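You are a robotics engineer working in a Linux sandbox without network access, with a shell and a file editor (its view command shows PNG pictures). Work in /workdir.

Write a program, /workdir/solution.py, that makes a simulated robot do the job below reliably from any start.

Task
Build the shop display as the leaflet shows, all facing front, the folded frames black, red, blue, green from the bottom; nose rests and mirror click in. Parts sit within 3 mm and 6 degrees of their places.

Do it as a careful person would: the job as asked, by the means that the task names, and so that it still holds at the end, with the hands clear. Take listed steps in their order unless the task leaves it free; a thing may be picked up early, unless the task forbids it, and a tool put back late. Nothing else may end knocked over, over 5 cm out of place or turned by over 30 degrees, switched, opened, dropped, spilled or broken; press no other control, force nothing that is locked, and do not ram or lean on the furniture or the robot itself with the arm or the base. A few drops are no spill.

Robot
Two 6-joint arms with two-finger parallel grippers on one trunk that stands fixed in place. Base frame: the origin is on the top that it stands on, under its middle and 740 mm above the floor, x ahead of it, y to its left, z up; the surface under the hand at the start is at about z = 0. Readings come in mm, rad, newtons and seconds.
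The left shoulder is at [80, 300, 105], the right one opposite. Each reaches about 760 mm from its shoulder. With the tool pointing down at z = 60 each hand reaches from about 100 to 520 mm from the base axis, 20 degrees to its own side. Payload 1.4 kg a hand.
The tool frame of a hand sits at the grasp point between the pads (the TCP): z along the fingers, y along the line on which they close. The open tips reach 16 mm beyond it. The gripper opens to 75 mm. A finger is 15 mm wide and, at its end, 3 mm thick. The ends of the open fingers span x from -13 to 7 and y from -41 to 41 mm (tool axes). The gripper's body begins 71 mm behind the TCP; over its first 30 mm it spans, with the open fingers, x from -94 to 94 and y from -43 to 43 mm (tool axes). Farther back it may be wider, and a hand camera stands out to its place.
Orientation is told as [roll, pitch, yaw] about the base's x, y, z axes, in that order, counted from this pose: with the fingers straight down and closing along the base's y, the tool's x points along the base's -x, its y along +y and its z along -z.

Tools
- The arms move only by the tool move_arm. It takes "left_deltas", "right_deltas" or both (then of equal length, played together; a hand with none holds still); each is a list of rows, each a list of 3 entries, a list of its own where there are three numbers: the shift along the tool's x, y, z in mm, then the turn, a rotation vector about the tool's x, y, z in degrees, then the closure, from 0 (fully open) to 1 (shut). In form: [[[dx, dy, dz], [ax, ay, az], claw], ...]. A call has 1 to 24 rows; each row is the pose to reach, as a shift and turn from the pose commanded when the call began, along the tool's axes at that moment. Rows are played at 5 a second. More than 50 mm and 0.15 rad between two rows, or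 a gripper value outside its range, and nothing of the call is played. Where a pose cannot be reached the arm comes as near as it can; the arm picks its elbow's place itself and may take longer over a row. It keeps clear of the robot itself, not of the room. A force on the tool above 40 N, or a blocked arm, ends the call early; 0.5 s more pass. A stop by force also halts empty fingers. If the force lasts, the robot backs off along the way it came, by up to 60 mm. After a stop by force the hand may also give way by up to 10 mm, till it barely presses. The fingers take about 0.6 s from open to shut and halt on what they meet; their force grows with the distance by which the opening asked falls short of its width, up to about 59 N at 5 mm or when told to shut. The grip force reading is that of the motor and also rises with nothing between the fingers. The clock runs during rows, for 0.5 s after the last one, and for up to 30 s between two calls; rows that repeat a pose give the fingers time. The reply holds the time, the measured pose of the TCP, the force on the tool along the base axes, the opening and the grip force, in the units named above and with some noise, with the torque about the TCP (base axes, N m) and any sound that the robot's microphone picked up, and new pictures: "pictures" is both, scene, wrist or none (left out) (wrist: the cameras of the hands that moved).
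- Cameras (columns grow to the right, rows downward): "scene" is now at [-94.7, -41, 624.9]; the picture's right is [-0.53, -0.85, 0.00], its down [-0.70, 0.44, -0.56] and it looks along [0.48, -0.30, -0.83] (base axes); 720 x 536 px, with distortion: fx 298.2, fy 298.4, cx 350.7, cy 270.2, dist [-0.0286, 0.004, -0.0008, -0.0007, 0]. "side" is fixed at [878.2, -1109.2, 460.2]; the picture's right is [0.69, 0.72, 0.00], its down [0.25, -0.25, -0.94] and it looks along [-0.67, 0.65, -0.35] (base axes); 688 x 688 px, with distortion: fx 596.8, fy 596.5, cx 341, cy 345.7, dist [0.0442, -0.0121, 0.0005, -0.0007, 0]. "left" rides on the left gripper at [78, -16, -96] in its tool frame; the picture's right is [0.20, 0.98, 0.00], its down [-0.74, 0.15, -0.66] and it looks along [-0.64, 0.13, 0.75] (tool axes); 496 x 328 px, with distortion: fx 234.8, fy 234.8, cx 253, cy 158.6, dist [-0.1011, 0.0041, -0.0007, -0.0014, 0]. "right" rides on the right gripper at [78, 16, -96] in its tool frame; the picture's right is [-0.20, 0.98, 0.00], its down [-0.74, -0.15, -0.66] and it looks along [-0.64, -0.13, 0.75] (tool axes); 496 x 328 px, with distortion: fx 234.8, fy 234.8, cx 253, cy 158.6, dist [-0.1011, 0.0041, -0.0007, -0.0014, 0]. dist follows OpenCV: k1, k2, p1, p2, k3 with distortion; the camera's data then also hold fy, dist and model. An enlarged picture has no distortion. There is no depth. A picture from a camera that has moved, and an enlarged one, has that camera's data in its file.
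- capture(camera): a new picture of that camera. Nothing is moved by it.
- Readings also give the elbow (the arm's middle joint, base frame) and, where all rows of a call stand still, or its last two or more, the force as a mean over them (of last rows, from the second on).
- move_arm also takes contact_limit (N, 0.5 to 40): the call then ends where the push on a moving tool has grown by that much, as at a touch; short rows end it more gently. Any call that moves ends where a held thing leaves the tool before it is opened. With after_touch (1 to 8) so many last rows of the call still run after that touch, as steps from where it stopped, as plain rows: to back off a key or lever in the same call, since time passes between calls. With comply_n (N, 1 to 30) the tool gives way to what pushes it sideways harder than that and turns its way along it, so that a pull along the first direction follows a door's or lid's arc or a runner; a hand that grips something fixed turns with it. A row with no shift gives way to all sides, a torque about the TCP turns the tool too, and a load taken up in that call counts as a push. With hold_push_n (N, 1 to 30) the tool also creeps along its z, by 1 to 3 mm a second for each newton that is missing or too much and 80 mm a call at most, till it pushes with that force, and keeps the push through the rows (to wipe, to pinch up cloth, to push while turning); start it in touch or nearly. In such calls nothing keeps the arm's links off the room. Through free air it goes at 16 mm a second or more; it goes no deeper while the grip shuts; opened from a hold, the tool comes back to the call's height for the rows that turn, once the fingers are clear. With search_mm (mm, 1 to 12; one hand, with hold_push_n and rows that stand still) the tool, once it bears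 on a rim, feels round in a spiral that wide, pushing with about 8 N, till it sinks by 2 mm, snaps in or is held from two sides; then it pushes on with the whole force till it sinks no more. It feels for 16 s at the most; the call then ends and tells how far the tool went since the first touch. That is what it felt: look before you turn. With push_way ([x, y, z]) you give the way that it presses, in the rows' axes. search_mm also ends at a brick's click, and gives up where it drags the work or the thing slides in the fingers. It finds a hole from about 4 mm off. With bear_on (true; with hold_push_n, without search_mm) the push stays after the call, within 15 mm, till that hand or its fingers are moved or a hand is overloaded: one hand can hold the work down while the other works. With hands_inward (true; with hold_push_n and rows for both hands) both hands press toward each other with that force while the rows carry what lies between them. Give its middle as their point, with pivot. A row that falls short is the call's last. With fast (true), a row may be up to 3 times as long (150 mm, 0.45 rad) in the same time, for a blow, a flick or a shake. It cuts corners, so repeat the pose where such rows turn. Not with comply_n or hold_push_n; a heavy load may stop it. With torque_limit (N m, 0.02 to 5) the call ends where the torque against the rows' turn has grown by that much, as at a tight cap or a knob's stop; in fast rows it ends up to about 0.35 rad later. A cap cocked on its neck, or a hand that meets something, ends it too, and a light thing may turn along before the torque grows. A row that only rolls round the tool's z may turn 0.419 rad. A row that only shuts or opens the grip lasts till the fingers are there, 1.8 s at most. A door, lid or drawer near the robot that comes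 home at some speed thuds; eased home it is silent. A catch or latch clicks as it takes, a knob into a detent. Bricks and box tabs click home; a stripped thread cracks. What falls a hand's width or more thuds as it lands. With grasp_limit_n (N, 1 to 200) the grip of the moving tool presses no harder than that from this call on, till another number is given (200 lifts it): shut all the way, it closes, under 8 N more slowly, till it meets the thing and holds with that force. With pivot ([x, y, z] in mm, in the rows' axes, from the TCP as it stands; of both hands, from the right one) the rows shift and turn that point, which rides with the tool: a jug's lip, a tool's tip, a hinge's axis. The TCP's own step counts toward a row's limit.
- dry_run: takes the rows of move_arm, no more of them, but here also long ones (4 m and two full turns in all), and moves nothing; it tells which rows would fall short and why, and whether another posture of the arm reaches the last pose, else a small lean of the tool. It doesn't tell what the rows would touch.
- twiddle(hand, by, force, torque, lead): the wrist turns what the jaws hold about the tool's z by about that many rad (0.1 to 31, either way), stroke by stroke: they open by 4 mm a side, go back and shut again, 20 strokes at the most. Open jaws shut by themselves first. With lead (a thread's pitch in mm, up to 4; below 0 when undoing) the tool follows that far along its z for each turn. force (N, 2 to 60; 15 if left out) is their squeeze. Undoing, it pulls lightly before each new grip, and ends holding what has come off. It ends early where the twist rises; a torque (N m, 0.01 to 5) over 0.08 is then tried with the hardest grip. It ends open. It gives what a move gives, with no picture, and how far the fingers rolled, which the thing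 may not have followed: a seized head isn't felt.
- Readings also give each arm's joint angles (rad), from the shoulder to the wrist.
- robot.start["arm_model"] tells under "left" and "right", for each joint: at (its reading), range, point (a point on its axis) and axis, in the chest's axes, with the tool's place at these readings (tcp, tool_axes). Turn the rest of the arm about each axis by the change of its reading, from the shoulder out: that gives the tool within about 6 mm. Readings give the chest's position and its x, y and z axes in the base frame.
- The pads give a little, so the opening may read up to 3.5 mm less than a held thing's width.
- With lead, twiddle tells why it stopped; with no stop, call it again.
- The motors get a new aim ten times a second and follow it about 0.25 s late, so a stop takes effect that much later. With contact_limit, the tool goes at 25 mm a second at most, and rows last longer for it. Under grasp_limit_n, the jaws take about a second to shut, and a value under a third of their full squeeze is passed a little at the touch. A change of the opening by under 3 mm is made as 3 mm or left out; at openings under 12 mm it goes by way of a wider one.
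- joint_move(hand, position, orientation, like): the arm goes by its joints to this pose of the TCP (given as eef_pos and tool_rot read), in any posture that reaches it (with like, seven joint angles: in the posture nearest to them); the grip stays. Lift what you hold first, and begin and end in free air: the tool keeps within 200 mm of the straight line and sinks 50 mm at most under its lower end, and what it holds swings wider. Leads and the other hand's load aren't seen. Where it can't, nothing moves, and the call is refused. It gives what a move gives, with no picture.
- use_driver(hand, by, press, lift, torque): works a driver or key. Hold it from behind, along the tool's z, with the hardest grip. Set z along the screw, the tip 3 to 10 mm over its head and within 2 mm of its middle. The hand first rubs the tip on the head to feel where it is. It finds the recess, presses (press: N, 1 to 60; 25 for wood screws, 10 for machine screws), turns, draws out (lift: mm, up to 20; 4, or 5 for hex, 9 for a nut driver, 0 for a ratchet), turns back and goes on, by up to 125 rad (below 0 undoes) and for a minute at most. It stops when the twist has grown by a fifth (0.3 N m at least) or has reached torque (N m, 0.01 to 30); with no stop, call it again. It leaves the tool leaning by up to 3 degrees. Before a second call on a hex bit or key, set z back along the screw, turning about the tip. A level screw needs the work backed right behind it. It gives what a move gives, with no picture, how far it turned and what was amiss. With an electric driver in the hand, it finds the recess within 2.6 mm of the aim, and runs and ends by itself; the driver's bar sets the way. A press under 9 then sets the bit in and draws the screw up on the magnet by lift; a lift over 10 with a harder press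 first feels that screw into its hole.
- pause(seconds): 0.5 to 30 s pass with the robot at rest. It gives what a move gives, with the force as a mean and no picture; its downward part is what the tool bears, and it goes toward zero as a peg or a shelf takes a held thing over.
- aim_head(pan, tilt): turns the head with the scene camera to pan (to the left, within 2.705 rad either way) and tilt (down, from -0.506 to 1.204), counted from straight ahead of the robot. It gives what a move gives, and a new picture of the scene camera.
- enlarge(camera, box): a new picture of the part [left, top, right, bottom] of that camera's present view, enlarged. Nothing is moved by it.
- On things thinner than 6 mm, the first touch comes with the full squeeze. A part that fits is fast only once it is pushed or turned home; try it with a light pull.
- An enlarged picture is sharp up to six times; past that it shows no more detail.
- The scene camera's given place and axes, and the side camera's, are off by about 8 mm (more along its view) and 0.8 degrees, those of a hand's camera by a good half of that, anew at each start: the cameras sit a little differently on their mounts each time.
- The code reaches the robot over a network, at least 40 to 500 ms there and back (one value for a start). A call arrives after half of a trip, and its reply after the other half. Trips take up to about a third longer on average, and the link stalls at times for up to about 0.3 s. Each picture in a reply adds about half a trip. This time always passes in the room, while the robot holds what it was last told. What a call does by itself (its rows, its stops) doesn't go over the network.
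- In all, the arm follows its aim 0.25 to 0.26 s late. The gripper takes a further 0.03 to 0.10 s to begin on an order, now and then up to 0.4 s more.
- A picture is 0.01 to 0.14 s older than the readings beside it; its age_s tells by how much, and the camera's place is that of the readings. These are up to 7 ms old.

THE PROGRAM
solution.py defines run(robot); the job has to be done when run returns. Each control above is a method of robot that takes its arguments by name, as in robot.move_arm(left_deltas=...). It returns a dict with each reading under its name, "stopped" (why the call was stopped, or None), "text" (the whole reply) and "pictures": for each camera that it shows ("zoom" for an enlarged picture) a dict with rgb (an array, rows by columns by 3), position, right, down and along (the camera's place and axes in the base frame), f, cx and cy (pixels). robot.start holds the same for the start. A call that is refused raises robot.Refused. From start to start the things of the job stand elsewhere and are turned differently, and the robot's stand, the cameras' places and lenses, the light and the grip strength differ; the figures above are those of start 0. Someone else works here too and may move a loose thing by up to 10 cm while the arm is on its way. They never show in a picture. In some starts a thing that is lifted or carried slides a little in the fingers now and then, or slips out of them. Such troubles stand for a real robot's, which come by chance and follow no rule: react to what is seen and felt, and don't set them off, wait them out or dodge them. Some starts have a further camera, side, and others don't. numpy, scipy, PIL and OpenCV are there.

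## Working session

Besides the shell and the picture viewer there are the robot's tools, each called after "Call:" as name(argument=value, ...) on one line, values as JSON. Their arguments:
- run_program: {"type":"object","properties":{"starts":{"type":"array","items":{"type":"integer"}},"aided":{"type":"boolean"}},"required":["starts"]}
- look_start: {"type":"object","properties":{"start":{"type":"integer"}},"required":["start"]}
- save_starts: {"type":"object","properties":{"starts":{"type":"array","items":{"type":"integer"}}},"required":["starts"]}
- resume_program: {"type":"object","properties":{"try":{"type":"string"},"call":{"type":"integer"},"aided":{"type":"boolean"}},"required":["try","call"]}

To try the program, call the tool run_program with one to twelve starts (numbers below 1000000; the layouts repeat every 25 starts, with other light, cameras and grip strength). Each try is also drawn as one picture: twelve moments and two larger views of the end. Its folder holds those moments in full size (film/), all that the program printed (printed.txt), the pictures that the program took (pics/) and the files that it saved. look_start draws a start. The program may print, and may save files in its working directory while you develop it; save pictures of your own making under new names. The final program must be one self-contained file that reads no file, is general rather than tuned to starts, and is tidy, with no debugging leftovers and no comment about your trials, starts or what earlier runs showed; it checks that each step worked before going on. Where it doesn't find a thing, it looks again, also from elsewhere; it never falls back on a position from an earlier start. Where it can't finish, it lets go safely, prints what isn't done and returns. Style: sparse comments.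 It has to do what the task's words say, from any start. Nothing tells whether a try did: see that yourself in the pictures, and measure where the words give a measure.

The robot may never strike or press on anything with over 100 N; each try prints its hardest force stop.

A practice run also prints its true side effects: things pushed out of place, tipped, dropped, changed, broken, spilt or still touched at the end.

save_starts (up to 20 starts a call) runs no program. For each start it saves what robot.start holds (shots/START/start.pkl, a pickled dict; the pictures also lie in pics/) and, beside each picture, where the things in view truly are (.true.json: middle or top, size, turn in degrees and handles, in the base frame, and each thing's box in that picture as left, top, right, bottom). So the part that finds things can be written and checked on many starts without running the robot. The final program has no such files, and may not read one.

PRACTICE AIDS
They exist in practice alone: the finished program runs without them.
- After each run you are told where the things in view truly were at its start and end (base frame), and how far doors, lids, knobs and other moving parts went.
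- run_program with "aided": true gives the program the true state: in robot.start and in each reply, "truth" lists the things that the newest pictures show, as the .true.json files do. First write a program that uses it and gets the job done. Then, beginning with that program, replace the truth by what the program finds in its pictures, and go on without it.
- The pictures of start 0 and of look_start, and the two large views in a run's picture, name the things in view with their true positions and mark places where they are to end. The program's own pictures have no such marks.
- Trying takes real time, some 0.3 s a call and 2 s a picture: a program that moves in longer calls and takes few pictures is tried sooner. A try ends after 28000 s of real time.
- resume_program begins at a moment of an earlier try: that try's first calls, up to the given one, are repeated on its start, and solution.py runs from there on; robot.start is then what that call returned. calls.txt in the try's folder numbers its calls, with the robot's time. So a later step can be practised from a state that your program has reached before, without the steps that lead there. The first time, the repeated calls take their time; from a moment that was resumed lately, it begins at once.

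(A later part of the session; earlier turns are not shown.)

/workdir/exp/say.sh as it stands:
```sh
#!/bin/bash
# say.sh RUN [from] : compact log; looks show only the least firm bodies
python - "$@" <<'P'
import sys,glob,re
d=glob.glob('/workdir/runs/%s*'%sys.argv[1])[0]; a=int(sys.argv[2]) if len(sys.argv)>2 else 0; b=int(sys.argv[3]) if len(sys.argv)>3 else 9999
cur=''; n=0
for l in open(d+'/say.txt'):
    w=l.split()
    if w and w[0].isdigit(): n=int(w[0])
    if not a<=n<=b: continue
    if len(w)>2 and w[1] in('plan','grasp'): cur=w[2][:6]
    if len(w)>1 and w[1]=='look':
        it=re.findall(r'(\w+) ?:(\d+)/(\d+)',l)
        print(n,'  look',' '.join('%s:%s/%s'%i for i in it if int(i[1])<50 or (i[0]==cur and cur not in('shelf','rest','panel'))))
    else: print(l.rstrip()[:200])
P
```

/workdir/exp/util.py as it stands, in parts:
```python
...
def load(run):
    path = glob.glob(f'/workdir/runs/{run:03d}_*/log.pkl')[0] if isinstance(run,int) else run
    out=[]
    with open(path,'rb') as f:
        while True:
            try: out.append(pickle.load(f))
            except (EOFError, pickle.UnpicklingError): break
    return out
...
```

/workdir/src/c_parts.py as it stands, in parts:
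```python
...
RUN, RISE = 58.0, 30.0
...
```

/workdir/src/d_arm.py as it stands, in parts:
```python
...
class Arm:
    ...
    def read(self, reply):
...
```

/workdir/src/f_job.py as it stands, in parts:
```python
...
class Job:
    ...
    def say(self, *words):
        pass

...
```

Call:
run_program(starts=[28,29,52,55], aided=true)

```text
start 28: the program ran to its end; ended at 1930 s after 975 calls; force stops 0; side effects: none; picture: runs/032_start28/film.png
truly, at the start (base frame, mm): display plinth middle [308.0, -345.0, 10.0], turned 87.0 degrees; stepped side panel middle [283.0, -558.0, 91.0], turned 90.0 degrees; stepped side panel middle [283.0, -502.0, 91.0], turned 90.0 degrees; display shelf middle [413.0, -79.0, 6.0], turned 92.0 degrees; new square frame middle [183.0, -691.0, 21.0], turned 75.0 degrees; display shelf middle [328.0, -63.0, 6.0], turned 91.0 degrees; new oval frame middle [421.0, -715.0, 20.0], turned 113.0 degrees; display shelf middle [255.0, -45.0, 6.0], turned 94.0 degrees; new round frame middle [237.0, -717.0, 23.0], turned 91.0 degrees; display shelf middle [171.0, -66.0, 6.0], turned 87.0 degrees; new square frame middle [330.0, -725.0, 21.0], turned 106.0 degrees; header board middle [115.0, -65.0, 38.0], turned 90.0 degrees; name plate middle [115.0, -685.0, 21.0], turned 90.0 degrees; nose rest middle [205.0, 95.0, 20.0], turned 90.0 degrees; nose rest middle [270.0, 95.0, 20.0], turned 90.0 degrees; nose rest middle [335.0, 95.0, 20.0], turned 90.0 degrees
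truly, at the end (base frame, mm): display plinth middle [308.0, -345.0, 10.0], turned 87.0 degrees; stepped side panel middle [291.0, -442.0, 95.0], turned 87.0 degrees; stepped side panel middle [300.0, -276.0, 95.0], turned 87.0 degrees; display shelf middle [401.0, -365.0, 42.0], turned 87.0 degrees; new square frame middle [408.0, -365.0, 63.0], turned 87.0 degrees; display shelf middle [343.0, -362.0, 72.0], turned 87.0 degrees; new oval frame middle [350.0, -362.0, 92.0], turned 87.0 degrees; display shelf middle [226.0, -355.0, 132.0], turned 87.0 degrees; new round frame middle [292.0, -359.0, 125.0], turned 87.0 degrees; display shelf middle [284.0, -358.0, 102.0], turned 87.0 degrees; new square frame middle [235.0, -356.0, 153.0], turned 87.0 degrees; header board middle [180.0, -352.0, 194.0], turned 87.0 degrees; name plate middle [439.0, -368.0, 25.0], turned 87.0 degrees; nose rest middle [355.0, -363.0, 78.0], turned 86.0 degrees; nose rest middle [413.0, -366.0, 48.0], turned 87.0 degrees; nose rest middle [238.0, -356.0, 138.0], turned 87.0 degrees
trouble: the green is not where it was seen

start 29: the program ran to its end; ended at 1663 s after 898 calls; force stops 0; side effects: none; picture: runs/032_start29/film.png
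truly, at the start (base frame, mm): display plinth middle [302.0, -313.0, 10.0], turned 87.0 degrees; stepped side panel middle [283.0, -558.0, 91.0], turned 90.0 degrees; stepped side panel middle [283.0, -502.0, 91.0], turned 90.0 degrees; display shelf middle [438.0, -61.0, 6.0], turned 92.0 degrees; new square frame middle [289.0, -734.0, 21.0], turned 72.0 degrees; display shelf middle [371.0, -51.0, 6.0], turned 87.0 degrees; new oval frame middle [425.0, -647.0, 20.0], turned 82.0 degrees; display shelf middle [277.0, -45.0, 6.0], turned 90.0 degrees; new round frame middle [200.0, -668.0, 23.0], turned 67.0 degrees; display shelf middle [211.0, -73.0, 6.0], turned 93.0 degrees; new square frame middle [363.0, -723.0, 21.0], turned 73.0 degrees; header board middle [115.0, -65.0, 38.0], turned 90.0 degrees; name plate middle [115.0, -685.0, 21.0], turned 90.0 degrees; nose rest middle [205.0, 95.0, 20.0], turned 90.0 degrees; nose rest middle [270.0, 95.0, 20.0], turned 90.0 degrees; nose rest middle [335.0, 95.0, 20.0], turned 90.0 degrees
truly, at the end (base frame, mm): display plinth middle [302.0, -352.0, 10.0], turned 91.0 degrees; stepped side panel middle [288.0, -285.0, 95.0], turned 91.0 degrees; stepped side panel middle [292.0, -451.0, 95.0], turned 91.0 degrees; display shelf middle [395.0, -366.0, 42.0], turned 91.0 degrees; new square frame middle [289.0, -734.0, 21.0], turned 72.0 degrees; display shelf middle [337.0, -367.0, 72.0], turned 91.0 degrees; new oval frame middle [425.0, -647.0, 20.0], turned 82.0 degrees; display shelf middle [279.0, -368.0, 102.0], turned 91.0 degrees; new round frame middle [200.0, -668.0, 23.0], turned 67.0 degrees; display shelf middle [221.0, -370.0, 132.0], turned 91.0 degrees; new square frame middle [363.0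, -723.0, 21.0], turned 73.0 degrees; header board middle [115.0, -65.0, 38.0], turned 90.0 degrees; name plate middle [115.0, -685.0, 21.0], turned 90.0 degrees; nose rest middle [349.0, -367.0, 78.0], turned 91.0 degrees; nose rest middle [407.0, -366.0, 48.0], turned 91.0 degrees; nose rest middle [342.0, -216.0, 6.0], turned -121.0 degrees
trouble: the right arm was stopped: stopped in row 7 (right hand): the held thing left the tool; the commanded pose is now the measured one
trouble: the right arm was stopped: stopped in row 4 (right hand): the held thing left the tool; the commanded pose is now the measured one
trouble: the right arm was stopped: stopped in row 11 (right hand): the held thing left the tool; the commanded pose is now the measured one
trouble: could not find: rest
trouble: could not find: rest
trouble: could not find: rest
trouble: could not find: rest
gave up

start 52: the program ran to its end; ended at 1285 s after 634 calls; force stops 0; side effects: none; picture: runs/032_start52/film.png
truly, at the start (base frame, mm): display plinth middle [272.0, -322.0, 10.0], turned 86.0 degrees; stepped side panel middle [283.0, -558.0, 91.0], turned 90.0 degrees; stepped side panel middle [283.0, -502.0, 91.0], turned 90.0 degrees; display shelf middle [415.0, -53.0, 6.0], turned 81.0 degrees; new square frame middle [235.0, -694.0, 21.0], turned 94.0 degrees; display shelf middle [328.0, -81.0, 6.0], turned 88.0 degrees; new oval frame middle [386.0, -671.0, 20.0], turned 80.0 degrees; display shelf middle [257.0, -40.0, 6.0], turned 89.0 degrees; new round frame middle [165.0, -667.0, 23.0], turned 80.0 degrees; display shelf middle [186.0, -80.0, 6.0], turned 92.0 degrees; new square frame middle [309.0, -719.0, 21.0], turned 101.0 degrees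; header board middle [115.0, -65.0, 38.0], turned 90.0 degrees; name plate middle [115.0, -685.0, 21.0], turned 90.0 degrees; nose rest middle [205.0, 95.0, 20.0], turned 90.0 degrees; nose rest middle [270.0, 95.0, 20.0], turned 90.0 degrees; nose rest middle [335.0, 95.0, 20.0], turned 90.0 degrees
truly, at the end (base frame, mm): display plinth middle [300.0, -344.0, 10.0], turned 92.0 degrees; stepped side panel middle [291.0, -442.0, 95.0], turned 92.0 degrees; stepped side panel middle [286.0, -276.0, 95.0], turned 92.0 degrees; display shelf middle [398.0, -11.0, 13.0], turned 87.0 degrees; new square frame middle [235.0, -694.0, 21.0], turned 94.0 degrees; display shelf middle [328.0, -81.0, 6.0], turned 88.0 degrees; new oval frame middle [386.0, -671.0, 20.0], turned 80.0 degrees; display shelf middle [257.0, -40.0, 6.0], turned 89.0 degrees; new round frame middle [165.0, -667.0, 23.0], turned 80.0 degrees; display shelf middle [186.0, -80.0, 6.0], turned 92.0 degrees; new square frame middle [309.0, -719.0, 21.0], turned 101.0 degrees; header board middle [115.0, -65.0, 38.0], turned 90.0 degrees; name plate middle [115.0, -685.0, 21.0], turned 90.0 degrees; nose rest middle [205.0, 95.0, 20.0], turned 90.0 degrees; nose rest middle [270.0, 95.0, 20.0], turned 90.0 degrees; nose rest middle [335.0, 95.0, 20.0], turned 90.0 degrees
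trouble: the right arm was stopped: stopped in row 6 (right hand): the held thing left the tool; the commanded pose is now the measured one
trouble: could not find: shelf
trouble: could not find: shelf
trouble: could not find: shelf
trouble: could not find: shelf
trouble: could not find: shelf
gave up

start 55: the program ran to its end; ended at 3078 s after 2470 calls; force stops 0; side effects: none; picture: runs/032_start55/film.png
truly, at the start (base frame, mm): display plinth middle [294.0, -319.0, 10.0], turned 85.0 degrees; stepped side panel middle [283.0, -558.0, 91.0], turned 90.0 degrees; stepped side panel middle [283.0, -502.0, 91.0], turned 90.0 degrees; display shelf middle [432.0, -68.0, 6.0], turned 89.0 degrees; new square frame middle [273.0, -665.0, 21.0], turned 87.0 degrees; display shelf middle [357.0, -72.0, 6.0], turned 86.0 degrees; new oval frame middle [424.0, -660.0, 20.0], turned 89.0 degrees; display shelf middle [270.0, -70.0, 6.0], turned 97.0 degrees; new round frame middle [205.0, -673.0, 23.0], turned 74.0 degrees; display shelf middle [187.0, -74.0, 6.0], turned 95.0 degrees; new square frame middle [377.0, -720.0, 21.0], turned 98.0 degrees; header board middle [115.0, -65.0, 38.0], turned 90.0 degrees; name plate middle [115.0, -685.0, 21.0], turned 90.0 degrees; nose rest middle [205.0, 95.0, 20.0], turned 90.0 degrees; nose rest middle [270.0, 95.0, 20.0], turned 90.0 degrees; nose rest middle [335.0, 95.0, 20.0], turned 90.0 degrees
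truly, at the end (base frame, mm): display plinth middle [296.0, -339.0, 10.0], turned 92.0 degrees; stepped side panel middle [287.0, -437.0, 95.0], turned 92.0 degrees; stepped side panel middle [282.0, -271.0, 95.0], turned 92.0 degrees; display shelf middle [274.0, -355.0, 102.0], turned 92.0 degrees; new square frame middle [277.0, -665.0, 21.0], turned 92.0 degrees; display shelf middle [389.0, -352.0, 42.0], turned 92.0 degrees; new oval frame middle [424.0, -660.0, 20.0], turned 89.0 degrees; display shelf middle [332.0, -353.0, 72.0], turned 91.0 degrees; new round frame middle [231.0, -681.0, 7.0], turned 71.0 degrees; display shelf middle [216.0, -356.0, 132.0], turned 92.0 degrees; new square frame middle [377.0, -720.0, 21.0], turned 98.0 degrees; header board middle [115.0, -65.0, 38.0], turned 90.0 degrees; name plate middle [428.0, -350.0, 25.0], turned 92.0 degrees; nose rest middle [344.0, -353.0, 78.0], turned 91.0 degrees; nose rest middle [401.0, -351.0, 48.0], turned 91.0 degrees; nose rest middle [228.0, -356.0, 138.0], turned 91.0 degrees
trouble: the fingers missed the rest
trouble: the fingers missed the rest
trouble: could not find: blue, green
trouble: could not find: blue, green
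trouble: could not find: blue, green
trouble: could not find: blue, green
trouble: could not find: blue, green
trouble: could not find: blue, green
gave up
```

```bash
cd /workdir; python exp/sum.py 032
```

```text
## 032_start28
 [0 expectstri] [0 calibrate] [33 panel0]hs [73 panel1]hs [114 shelf0]hs [157 shelf1]hs [193 shelf2]hs [231 shelf3]hs [268 rest0]hppS [316 rest1]hppppS
[361 rest2]hpppppS [406 rest3] held[-0.7 0.2 -4.2 | 0.6 1.9 -0.4]hppS [448 plate0]hs [501 expectblac] [501 stage0] [520 stage1] [520 stage2] [520 stage3] R !537 the green is not where it was seen!  {555 found green [ 338.08 -726.16] 15.47}  Rhs
[598 header0]hhhs [692 mirror0]hpppS [733 frame0]hs [780 frame1]hhs [848 frame2]hs [904 frame3]?hhs
## 032_start29
 [0 expectstri] [0 calibrate] [18 panel0]hs [56 panel1]hDDDDDDs [115 shelf0] !134 the right arm was stopped: stopped in row 7 (right hand): the held thi!  {142 found shelf [448.69 -35.29] 1.95} hs
[192 shelf1]hs [234 shelf2]hs [275 shelf3]hs [312 rest0]hpppS [356 rest1]hppS [405 rest2]?hpS [457 rest3] !476 the right arm was stopped: stopped in row 4 (right hand): the held thi!  held[-0.4 0.2 -7.0 | 0.9 1.6 -0.3] !501 the right arm was stopped: stopped in row 11 (right hand): the held th!  !613 could not find: rest!  !708 could not find: rest!  !803 could not find: rest!  !898 could not find: rest!  {898 GAVE UP} 
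## 032_start52
 [0 expectstri] [0 calibrate] [18 panel0]hs [62 panel1]hDDDDDDs [121 shelf0] !145 the right arm was stopped: stopped in row 6 (right hand): the held thi!  !246 could not find: shelf!  !343 could not find: shelf!  !440 could not find: shelf!  !537 could not find: shelf!  !634 could not find: shelf!  {634 GAVE UP} 
## 032_start55
 [0 expectstri] [0 calibrate] [18 panel0]hs [56 panel1]hhDDDDDDs [154 shelf0]hs [191 shelf1]hs [233 shelf2]hs [273 shelf3]hs [307 rest0]hppppS [354 rest1]hpppS
[398 rest2]hppS [441 rest3] !460 the fingers missed the rest!  !480 the fingers missed the rest!  held[-1.0 -0.1 -6.4 | -0.3 1.8 0.1]hpppS [530 plate0] held[0.4 1.6 -5.9 | 3.9 -1.1 -0.5]?hs
[584 expectblac] [584 stage0] !843 could not find: blue, green!  !1168 could not find: blue, green!  !1493 could not find: blue, green!  !1820 could not find: blue, green!  !2145 could not find: blue, green!  !2470 could not find: blue, green!  {2470 GAVE UP} 
```

```bash
cd /workdir/exp && cat > tr.py <<'E'
"""tr.py RUN a b name: calls with stops, sounds and changes in the true place of the named things"""
from util import *
import sys
L=load(glob.glob(f'/workdir/runs/{sys.argv[1]}*/log.pkl')[0])
a,b=int(sys.argv[2]),int(sys.argv[3]); names=sys.argv[4].split(','); side=sys.argv[5] if len(sys.argv)>5 else 'right'
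seen=set(); by={e['n']:e['kw']['by'] for e in L if e['name']=='aims'}
for e in L:
    if e['name']=='aims': continue
    r=e['r']; t=r.get('truth') or []; t=t['things'] if isinstance(t,dict) else t
    now={(x['name'].split()[-2 if 'frame' in x['name'] else -1],tuple(int(v) for v in x.get('centre',x.get('top'))),int(x.get('yaw',0))-90) for x in t if any(n in x['name'] for n in names)}
    new=now-seen; seen|=now
    if a<=e['n']<=b and (new or r.get('stopped') or r.get('heard') or (len(sys.argv)>6 and side+'_eef_pos' in r)):
        print(e['n'],by.get(e['n'],e['name'])[:6],'t%.1f'%r.get('clock',0),*(([int(v) for v in r[side+'_eef_pos']],r[side+'_opening']) if side+'_eef_pos' in r else ()),*new,(r.get('stopped') or '')[:60],r.get('heard') or '')
E
python tr.py 032_start29 126 145 shelf right all; echo; python tr.py 032_start29 466 505 rest right all; echo;  python tr.py 032_start52 132 148 shelf right all
```

```text
127 slide t252.9 [440, -65, 20] 55.0  
128 trim t255.3 [441, -66, 18] 55.0  
129 grip t257.5 [440, -66, 18] 43.6  
130 slide t260.1 [439, -67, 32] 43.6 ('shelf', (437, -62, 19), 2)  
131 pause t261.3 [439, -67, 32] 43.6  
132 enlarg t0.0 ('shelf', (437, -62, 20), 2)  
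134 follow t265.5 [435, -57, 198] 0.0 ('shelf', (442, -44, 6), 1) stopped in row 7 (right hand): the held thing left the tool; 
135 pause t267.2 [435, -57, 198] 0.0  
136 joint_ t268.2 [435, -57, 198] 0.0  
137 grip t269.8 [436, -57, 198] 44.2  
138 grip t271.2 [436, -57, 198] 55.2  
139 slide t273.6 [434, -58, 218] 55.2  
143 follow t281.6 [442, -73, 47] 55.2  
144 settle t285.2 [441, -74, 47] 55.2  
145 pause t286.5 [441, -74, 47] 55.2  

466 pause t893.9 [329, 87, 50] 31.3  
470 slide t897.9 [335, 86, 36] 31.3  
471 trim t900.3 [334, 88, 37] 31.3  
472 trim t902.6 [336, 88, 35] 31.3  
473 trim t905.1 [335, 87, 33] 31.3  
474 trim t907.5 [333, 86, 31] 31.3  
475 trim t909.9 [334, 85, 32] 31.3  
476 grip t911.1 [333, 88, 48] 0.0 ('rest', (335, 95, 20), -1) stopped in row 4 (right hand): the held thing left the tool; 
477 pause t912.9 [332, 88, 48] 0.0  
478 joint_ t913.9 [332, 89, 48] 0.0  
479 slide t916.5 [326, 88, 67] 0.0  
480 follow t918.5 [325, 87, 75] 31.0  
481 settle t922.0 [325, 87, 76] 31.0  
482 pause t923.3 [325, 87, 76] 31.0  
486 slide t927.9 [330, 86, 51] 31.0  
487 pause t929.2 [331, 86, 51] 31.0  
491 slide t933.4 [335, 86, 36] 31.0  
492 trim t935.8 [336, 88, 36] 31.0  
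493 trim t938.2 [336, 87, 33] 31.0  
494 trim t940.5 [335, 86, 32] 31.0  
495 grip t942.7 [335, 86, 39] 17.7 ('rest', (335, 95, 21), 1)  
496 slide t945.1 [336, 86, 54] 17.7 ('rest', (336, 96, 36), 1)  
497 pause t946.4 [336, 86, 54] 17.7  
501 follow t951.1 [368, -226, 170] 0.0 ('rest', (342, -216, 6), -211) stopped in row 11 (right hand): the held thing left the tool thud
502 pause t952.9 [368, -225, 170] 0.0  
503 joint_ t953.9 [368, -225, 171] 0.0  
504 grip t955.4 [369, -224, 171] 19.9  
505 grip t956.8 [369, -224, 172] 31.0  

134 slide t261.5 [419, -25, 21] 54.7  
135 trim t263.8 [416, -24, 18] 54.7  
136 trim t266.1 [417, -23, 18] 54.7  
137 trim t268.4 [417, -24, 23] 54.7  
138 trim t270.8 [418, -23, 21] 54.7  
139 trim t273.1 [417, -24, 20] 54.7  
140 grip t275.2 [418, -25, 20] 43.2  
141 slide t277.8 [417, -26, 35] 43.2 ('shelf', (414, -54, 20), -9)  
142 pause t279.0 [417, -26, 35] 43.2  
143 enlarg t0.0 ('shelf', (414, -54, 21), -9)  
145 follow t282.4 [364, 18, 188] 0.0 ('shelf', (398, -11, 13), -3) stopped in row 6 (right hand): the held thing left the tool; 
146 pause t284.1 [364, 18, 187] 0.0  
147 joint_ t285.1 [364, 18, 188] 0.0  
148 grip t286.8 [365, 18, 188] 44.2  
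```

```bash
cd /workdir/exp && python tr.py 032_start55 450 500 rest right; echo; python tr.py 032_start55 20 2470 frame right | head -20; ./say.sh 032_start55 450 500 | grep -v "look $" | cut -c1-150;  echo; ./say.sh 032_start28 520 560 | cut -c1-150; python tr.py 032_start28 20 560 frame
```

```text
478 grip t871.8 [332, 93, 49] 0.0 ('rest', (335, 95, 20), -1)  
479 grip t873.0 [333, 106, 51] 30.9 ('rest', (335, 94, 21), 3)  
480 slide t875.4 [326, 104, 65] 31.1 ('rest', (335, 95, 20), 1)  
497 grip t901.4 [334, 90, 41] 17.6 ('rest', (335, 95, 23), 0)  
498 slide t903.7 [333, 88, 55] 17.6 ('rest', (335, 94, 36), 0)  
499 pause t904.9 [333, 88, 55] 17.6 ('rest', (335, 94, 37), 0)  

351 push t633.8 [400, -351, 64] 10.1  snap
395 push t719.8 [342, -353, 93] 10.1  snap
438 push t803.3 [282, -351, 117] 18.9  snap
527 push t965.0 [226, -352, 155] 17.6  snap
557 move_a t1011.0 [394, -481, 134] 3.1 ('square', (277, -665, 21), 2) ('round', (231, -681, 7), -19)  
457 grasp rest [0.0 -0.0 0.6 | -0.6 0.4 0.5]
458 closed 0.00
460 trouble the fingers missed the rest
461 plan rest 7.00 [342.24  93.73  13.53]
477 grasp rest [0.6 -0.5 0.6 | -0.2 0.3 0.5]
478 closed 0.00
480 trouble the fingers missed the rest
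481 plan rest 7.00 [342.29  93.73  13.52]
496 grasp rest [1.0 -0.1 -0.1 | -0.4 0.2 0.1]
497 closed 17.60

520 later black 7.00
520 == 15 stage 1
520 later red 6.93
520 == 16 stage 2
520 later blue 7.00
520 == 17 stage 3
520 later green 3.86
520 relay 6.85 [ 245. -130.    0.] 90.00
526   look 
533   look green:37/179
537   look green:41/186
537 trouble the green is not where it was seen
555 note found green [ 338.08 -726.16] 15.47
555 later green 3.74
555 relay 6.85 [ 245. -130.    0.] 90.00
313 push t652.4 [414, -365, 63] 9.9  snap
358 push t749.2 [356, -361, 93] 9.9  snap
403 push t852.1 [292, -356, 117] 18.7  snap
445 push t938.8 [236, -353, 151] 18.0  snap
```

```bash
cd /workdir/exp && ls ../runs/028_start26 | grep -v -E "state_|look_|ckpt" ; grep -h "'rest': Way" -A1 ../runs/028_start26/*.py ../old/*.py 2>/dev/null | head; cat > r6.py <<'E'
from util import *
import sys,re
for d in sorted(glob.glob('/workdir/runs/02[0-9]_*')+glob.glob('/workdir/runs/032*')):
    try: S=open(d+'/say.txt').read().split('\n')
    except: continue
    ns=[int(l.split()[0]) for l in S if ' grasp rest' in l]
    if not ns: continue
    L=[e for e in load(d+'/log.pkl') if 'right_eef_pos' in e['r']]
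    off=int(S[0].split()[0]) if L[1]['n']<int(S[0].split()[0]) else 0
    for n in ns:
        i=[k for k,e in enumerate(L) if e['n']==n]
        if not i: continue
        a,b=L[i[0]]['r'],L[i[0]+1]['r']; side='right' if 'right_deltas' in L[i[0]+1]['kw'] else 'left'
        if a[side+'_opening']<26: continue
        held=[l for l in S if ' held' in l and n<int(l.split()[0])<n+9]
        print(d[-11:],n,side[0],np.round(a[side+'_eef_pos']),np.degrees(a[side+'_tool_rot']).round(),'move',np.round(np.array(b[side+'_eef_pos'])-a[side+'_eef_pos'],1),b[side+'_opening'],b[side+'_gripper_force'],np.round(a[side+'_wrist_force']),np.round(b[side+'_wrist_force']),*[h[9:26] for h in held])
E
python r6.py | cut -c1-200
```

```text
calls.txt
end.pkl
film
film.png
log.pkl
pics
printed.txt
say.txt
solution.py
    'rest': Way(grips([(0, 0, 16.5)], [90, -90], [0, -10, 10, -20], 11, 22) + grips([(0, 0, 11)], [0], [-15, -25, -35], 20, 31),
                18, 14, 5, play=0.35, snaps=True),
--
    'rest': Way(grips([(0, 0, 15)], [90, -90], [0, -10, -20], [0, 4, 8, 12]), 11, 22, 18, 14, 5, push=30),
    'plate': Way(grips([(0, 0, 29)], [-90, 90], [0, -10, 10, -20]), 4, 16, 22, 20, 12),
028_start30 368 r [399.  91.  32.] [  0. -24.  -2.] move [0.  0.2 0. ] 19.0 57.8 [3. 3. 2.] [0. 1. 1.] [-0.7 -0.1 0.0 | 
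028_start30 460 r [334.  90.  32.] [  1. -23.  -2.] move [-0.1 -0.5  0.2] 19.0 58.1 [0. 0. 0.] [-1. -1. -0.] [1.1 0.1 0.2 | 0.
032_start28 375 r [398.  89.  33.] [ -2. -24.   3.] move [0.5 0.1 0.5] 18.7 54.0 [-1. -1.  0.] [-3. -4. -0.] [0.4 0.1 -0.5 | 0
032_start28 424 r [334.  89.  34.] [ -2. -14.   2.] move [0.5 0.3 5.4] 18.5 54.0 [ 1.  2. -0.] [-1. -1. -1.] [-0.7 0.2 -4.2 | 
032_start29 422 r [399.  87.  30.] [ -2. -23.   2.] move [-0.4  0.2  0.2] 19.1 53.9 [2. 3. 2.] [ 1.  1. -0.] [0.6 -0.0 0.2 | -
032_start29 475 r [334.  86.  32.] [ -3. -13.   2.] move [-1.2  2.6 16. ] 0.0 37.3 [4. 4. 2.] [-0. -1.  2.] le the right arm 
032_start29 494 r [336.  86.  33.] [ -2. -13.   2.] move [0.  0.7 7.1] 17.7 54.3 [2. 2. 1.] [-3. -5. -1.] [-0.4 0.2 -7.0 |  le the right arm 
032_start55 415 r [398.  90.  32.] [  1. -23.  -2.] move [-0.1  0.   0.1] 18.9 58.4 [-1.  1. -1.] [-2. -4. -0.] [0.4 0.0 -0.0 | -
032_start55 457 r [334.  90.  33.] [  1. -13.  -2.] move [ 3.1  1.4 16.5] 0.0 41.1 [2. 3. 1.] [-0. -1.  4.]
032_start55 477 r [333.  90.  33.] [  0. -13.  -2.] move [-0.1  3.6 16.2] 0.0 44.8 [2. 2. 2.] [-0.  1.  1.]
032_start55 496 r [333.  90.  33.] [  0. -13.  -2.] move [1.7 0.5 8.4] 17.6 58.3 [2. 4. 2.] [1. 2. 1.] [-1.0 -0.1 -6.4 |
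```

```bash
cd /workdir && ls && wc -l src/*.py && cat build.sh && cat dev.json && cat exp/dev.py
```

```text
build.sh
dev.json
exp
old
pics
runs
shots
solution.py
src
start0
tmp
  136 src/a_kin.py
  514 src/b_vision.py
  138 src/c_parts.py
  355 src/d_arm.py
  230 src/e_rig.py
  597 src/f_job.py
 1970 total
#!/bin/bash
cd /workdir
cat src/[a-z]_*.py "$@" > solution.py
python -c "import ast;ast.parse(open('/workdir/solution.py').read())"
{"stop":99}


import pickle, time, os, sys
np.set_printoptions(precision=2, suppress=True, linewidth=200)

class Logged:
    """Development wrapper: records calls, readings and pictures."""
    def __init__(self, robot):
        self._r = robot
        self.start = robot.start
        self.Refused = robot.Refused
        self.f = open('log.pkl', 'wb')
        self.tag = ''
        self.n = 0
        self._save('start', {}, robot.start)
    def _save(self, name, kw, r):
        d = {k: v for k, v in r.items() if k != 'pictures'}
        d['pictures'] = {c: dict(p, rgb=cv2.imencode('.png', p['rgb'])[1]) for c, p in (r.get('pictures') or {}).items()}
        pickle.dump(dict(n=self.n, name=name, kw=kw, r=d, tag=self.tag, t=time.time()), self.f)
        self.f.flush()
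    def note(self, name, **kw):
        pickle.dump(dict(n=self.n, name=name, kw=kw, r={'pictures': {}}, tag=self.tag, t=time.time()), self.f)
        self.f.flush()
    def __getattr__(self, name):
        fn = getattr(self._r, name)
        def call(**kw):
            r = fn(**kw)
            self.n += 1
            self._save(name, kw, r)
            return r
        return call


import json
def fmt(w):
    if isinstance(w, np.ndarray) and w.shape == (6,): return '[%.1f %.1f %.1f | %.1f %.1f %.1f]' % (*w[:3], *np.degrees(w[3:]))
    if isinstance(w, (float, np.floating)): return '%.2f' % w
    return str(w)
LOG = {}
def say(*words):
    r = LOG['robot']
    with open('say.txt', 'a') as f: f.write('%d %s\n' % (r.n, ' '.join(map(fmt, words))))
Job.say = lambda self, *w: say(*w)
_learn = Rig.learn
_picture = Rig.picture
def picture(self, *a, **k):
    v = _picture(self, *a, **k)
    v.n = LOG['robot'].n if 'robot' in LOG else 0
    return v
Rig.picture = picture
_play = Arm.play
def play(self, aims, **o):
    try: _play(self, aims, **o)
    finally:
        if 'robot' in LOG: LOG['robot'].note('aims', side=self.side, aims=np.array(aims), q=self.q, sag=self.sag, drag=self.drag.copy(), by=sys._getframe(1).f_code.co_name, goal=sys._getframe(1).f_locals.get('q'))
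Arm.play = play
def learn(self, views, shown):
    if 'robot' in LOG:
        with open('state_%04d.pkl' % LOG['robot'].n, 'wb') as f: Saver(f).dump((self, views, shown))
    t = time.process_time()
    fit = _learn(self, views, shown)
    if 'robot' in LOG:
        say('  look %.1fs' % (time.process_time() - t), ' '.join('%s:%d/%d' % (b.name[:6], 100 * fit.firmness(b), fit.laid(b)) for b in fit.support if fit.laid(b) > 10))
        ims = []
        for v in views:
            im = v.rgb.copy()
            for m in fit.marks:
                if m.view is v:
                    for p, g in zip(v.project(apply(m.body.world(), m.local()))[0], getattr(m, 'good', [1] * len(m.edge))):
                        cv2.circle(im, tuple(np.round(p * 16).astype(int).tolist()), 12, (0, 255, 255) if g else (255, 0, 255), -1, cv2.LINE_AA, 4)
            ims.append(cv2.resize(im, (int(im.shape[1] * 480 / im.shape[0]), 480), interpolation=cv2.INTER_CUBIC))
        cv2.imwrite('look_%04d.jpg' % LOG['robot'].n, np.hstack(ims)[:, :, ::-1])
    return fit
Rig.learn = learn

class Saver(pickle.Pickler):
    def persistent_id(self, o):
        if isinstance(o, type) and globals().get(o.__name__) is o: return 'class', o.__name__
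        if isinstance(o, Logged): return 'robot', ''
        if isinstance(o, np.ndarray) and o.ndim == 3 and o.shape[0] > 200 and o.shape[1] > 200 and o.shape[2] == 3: return 'big', ''
        if isinstance(o, Shape):
            for k, s in SHAPES.items():
                if s is o: return 'shape', k
class Loader(pickle.Unpickler):
    def persistent_load(self, p):
        return {'class': lambda: globals()[p[1]], 'robot': lambda: LOG.get('robot'), 'shape': lambda: SHAPES[p[1]], 'big': lambda: None}[p[0]]()

def run(robot):
    import traceback
    cfg = json.load(open('/workdir/dev.json'))
    robot = LOG['robot'] = Logged(robot)
    if cfg.get('from') and robot.start.get('clock', 1) > 0:
        job, first, robot.n = Loader(open(cfg['from'], 'rb')).load()
        if cfg.get('patch'): exec(cfg['patch'])
    else:
        job, first = Job(robot), 0
    try:
        for k, step in list(enumerate(job.steps()))[first:cfg.get('stop', 99)] + [(None, None)]:
            k = cfg.get('stop', 99) if k is None else k
            with open('ckpt_%02d_call%d.pkl' % (k, robot.n), 'wb') as f: Saver(f).dump((job, k, robot.n))
            if step is None: break
            say('==', k, *step)
            if not job.attempt(*step):
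                say('note', 'GAVE UP'); print('gave up'); break
    except Exception:
        say(traceback.format_exc())
        print('failed')
    with open('end.pkl', 'wb') as f: Saver(f).dump((job, None, robot.n))
```

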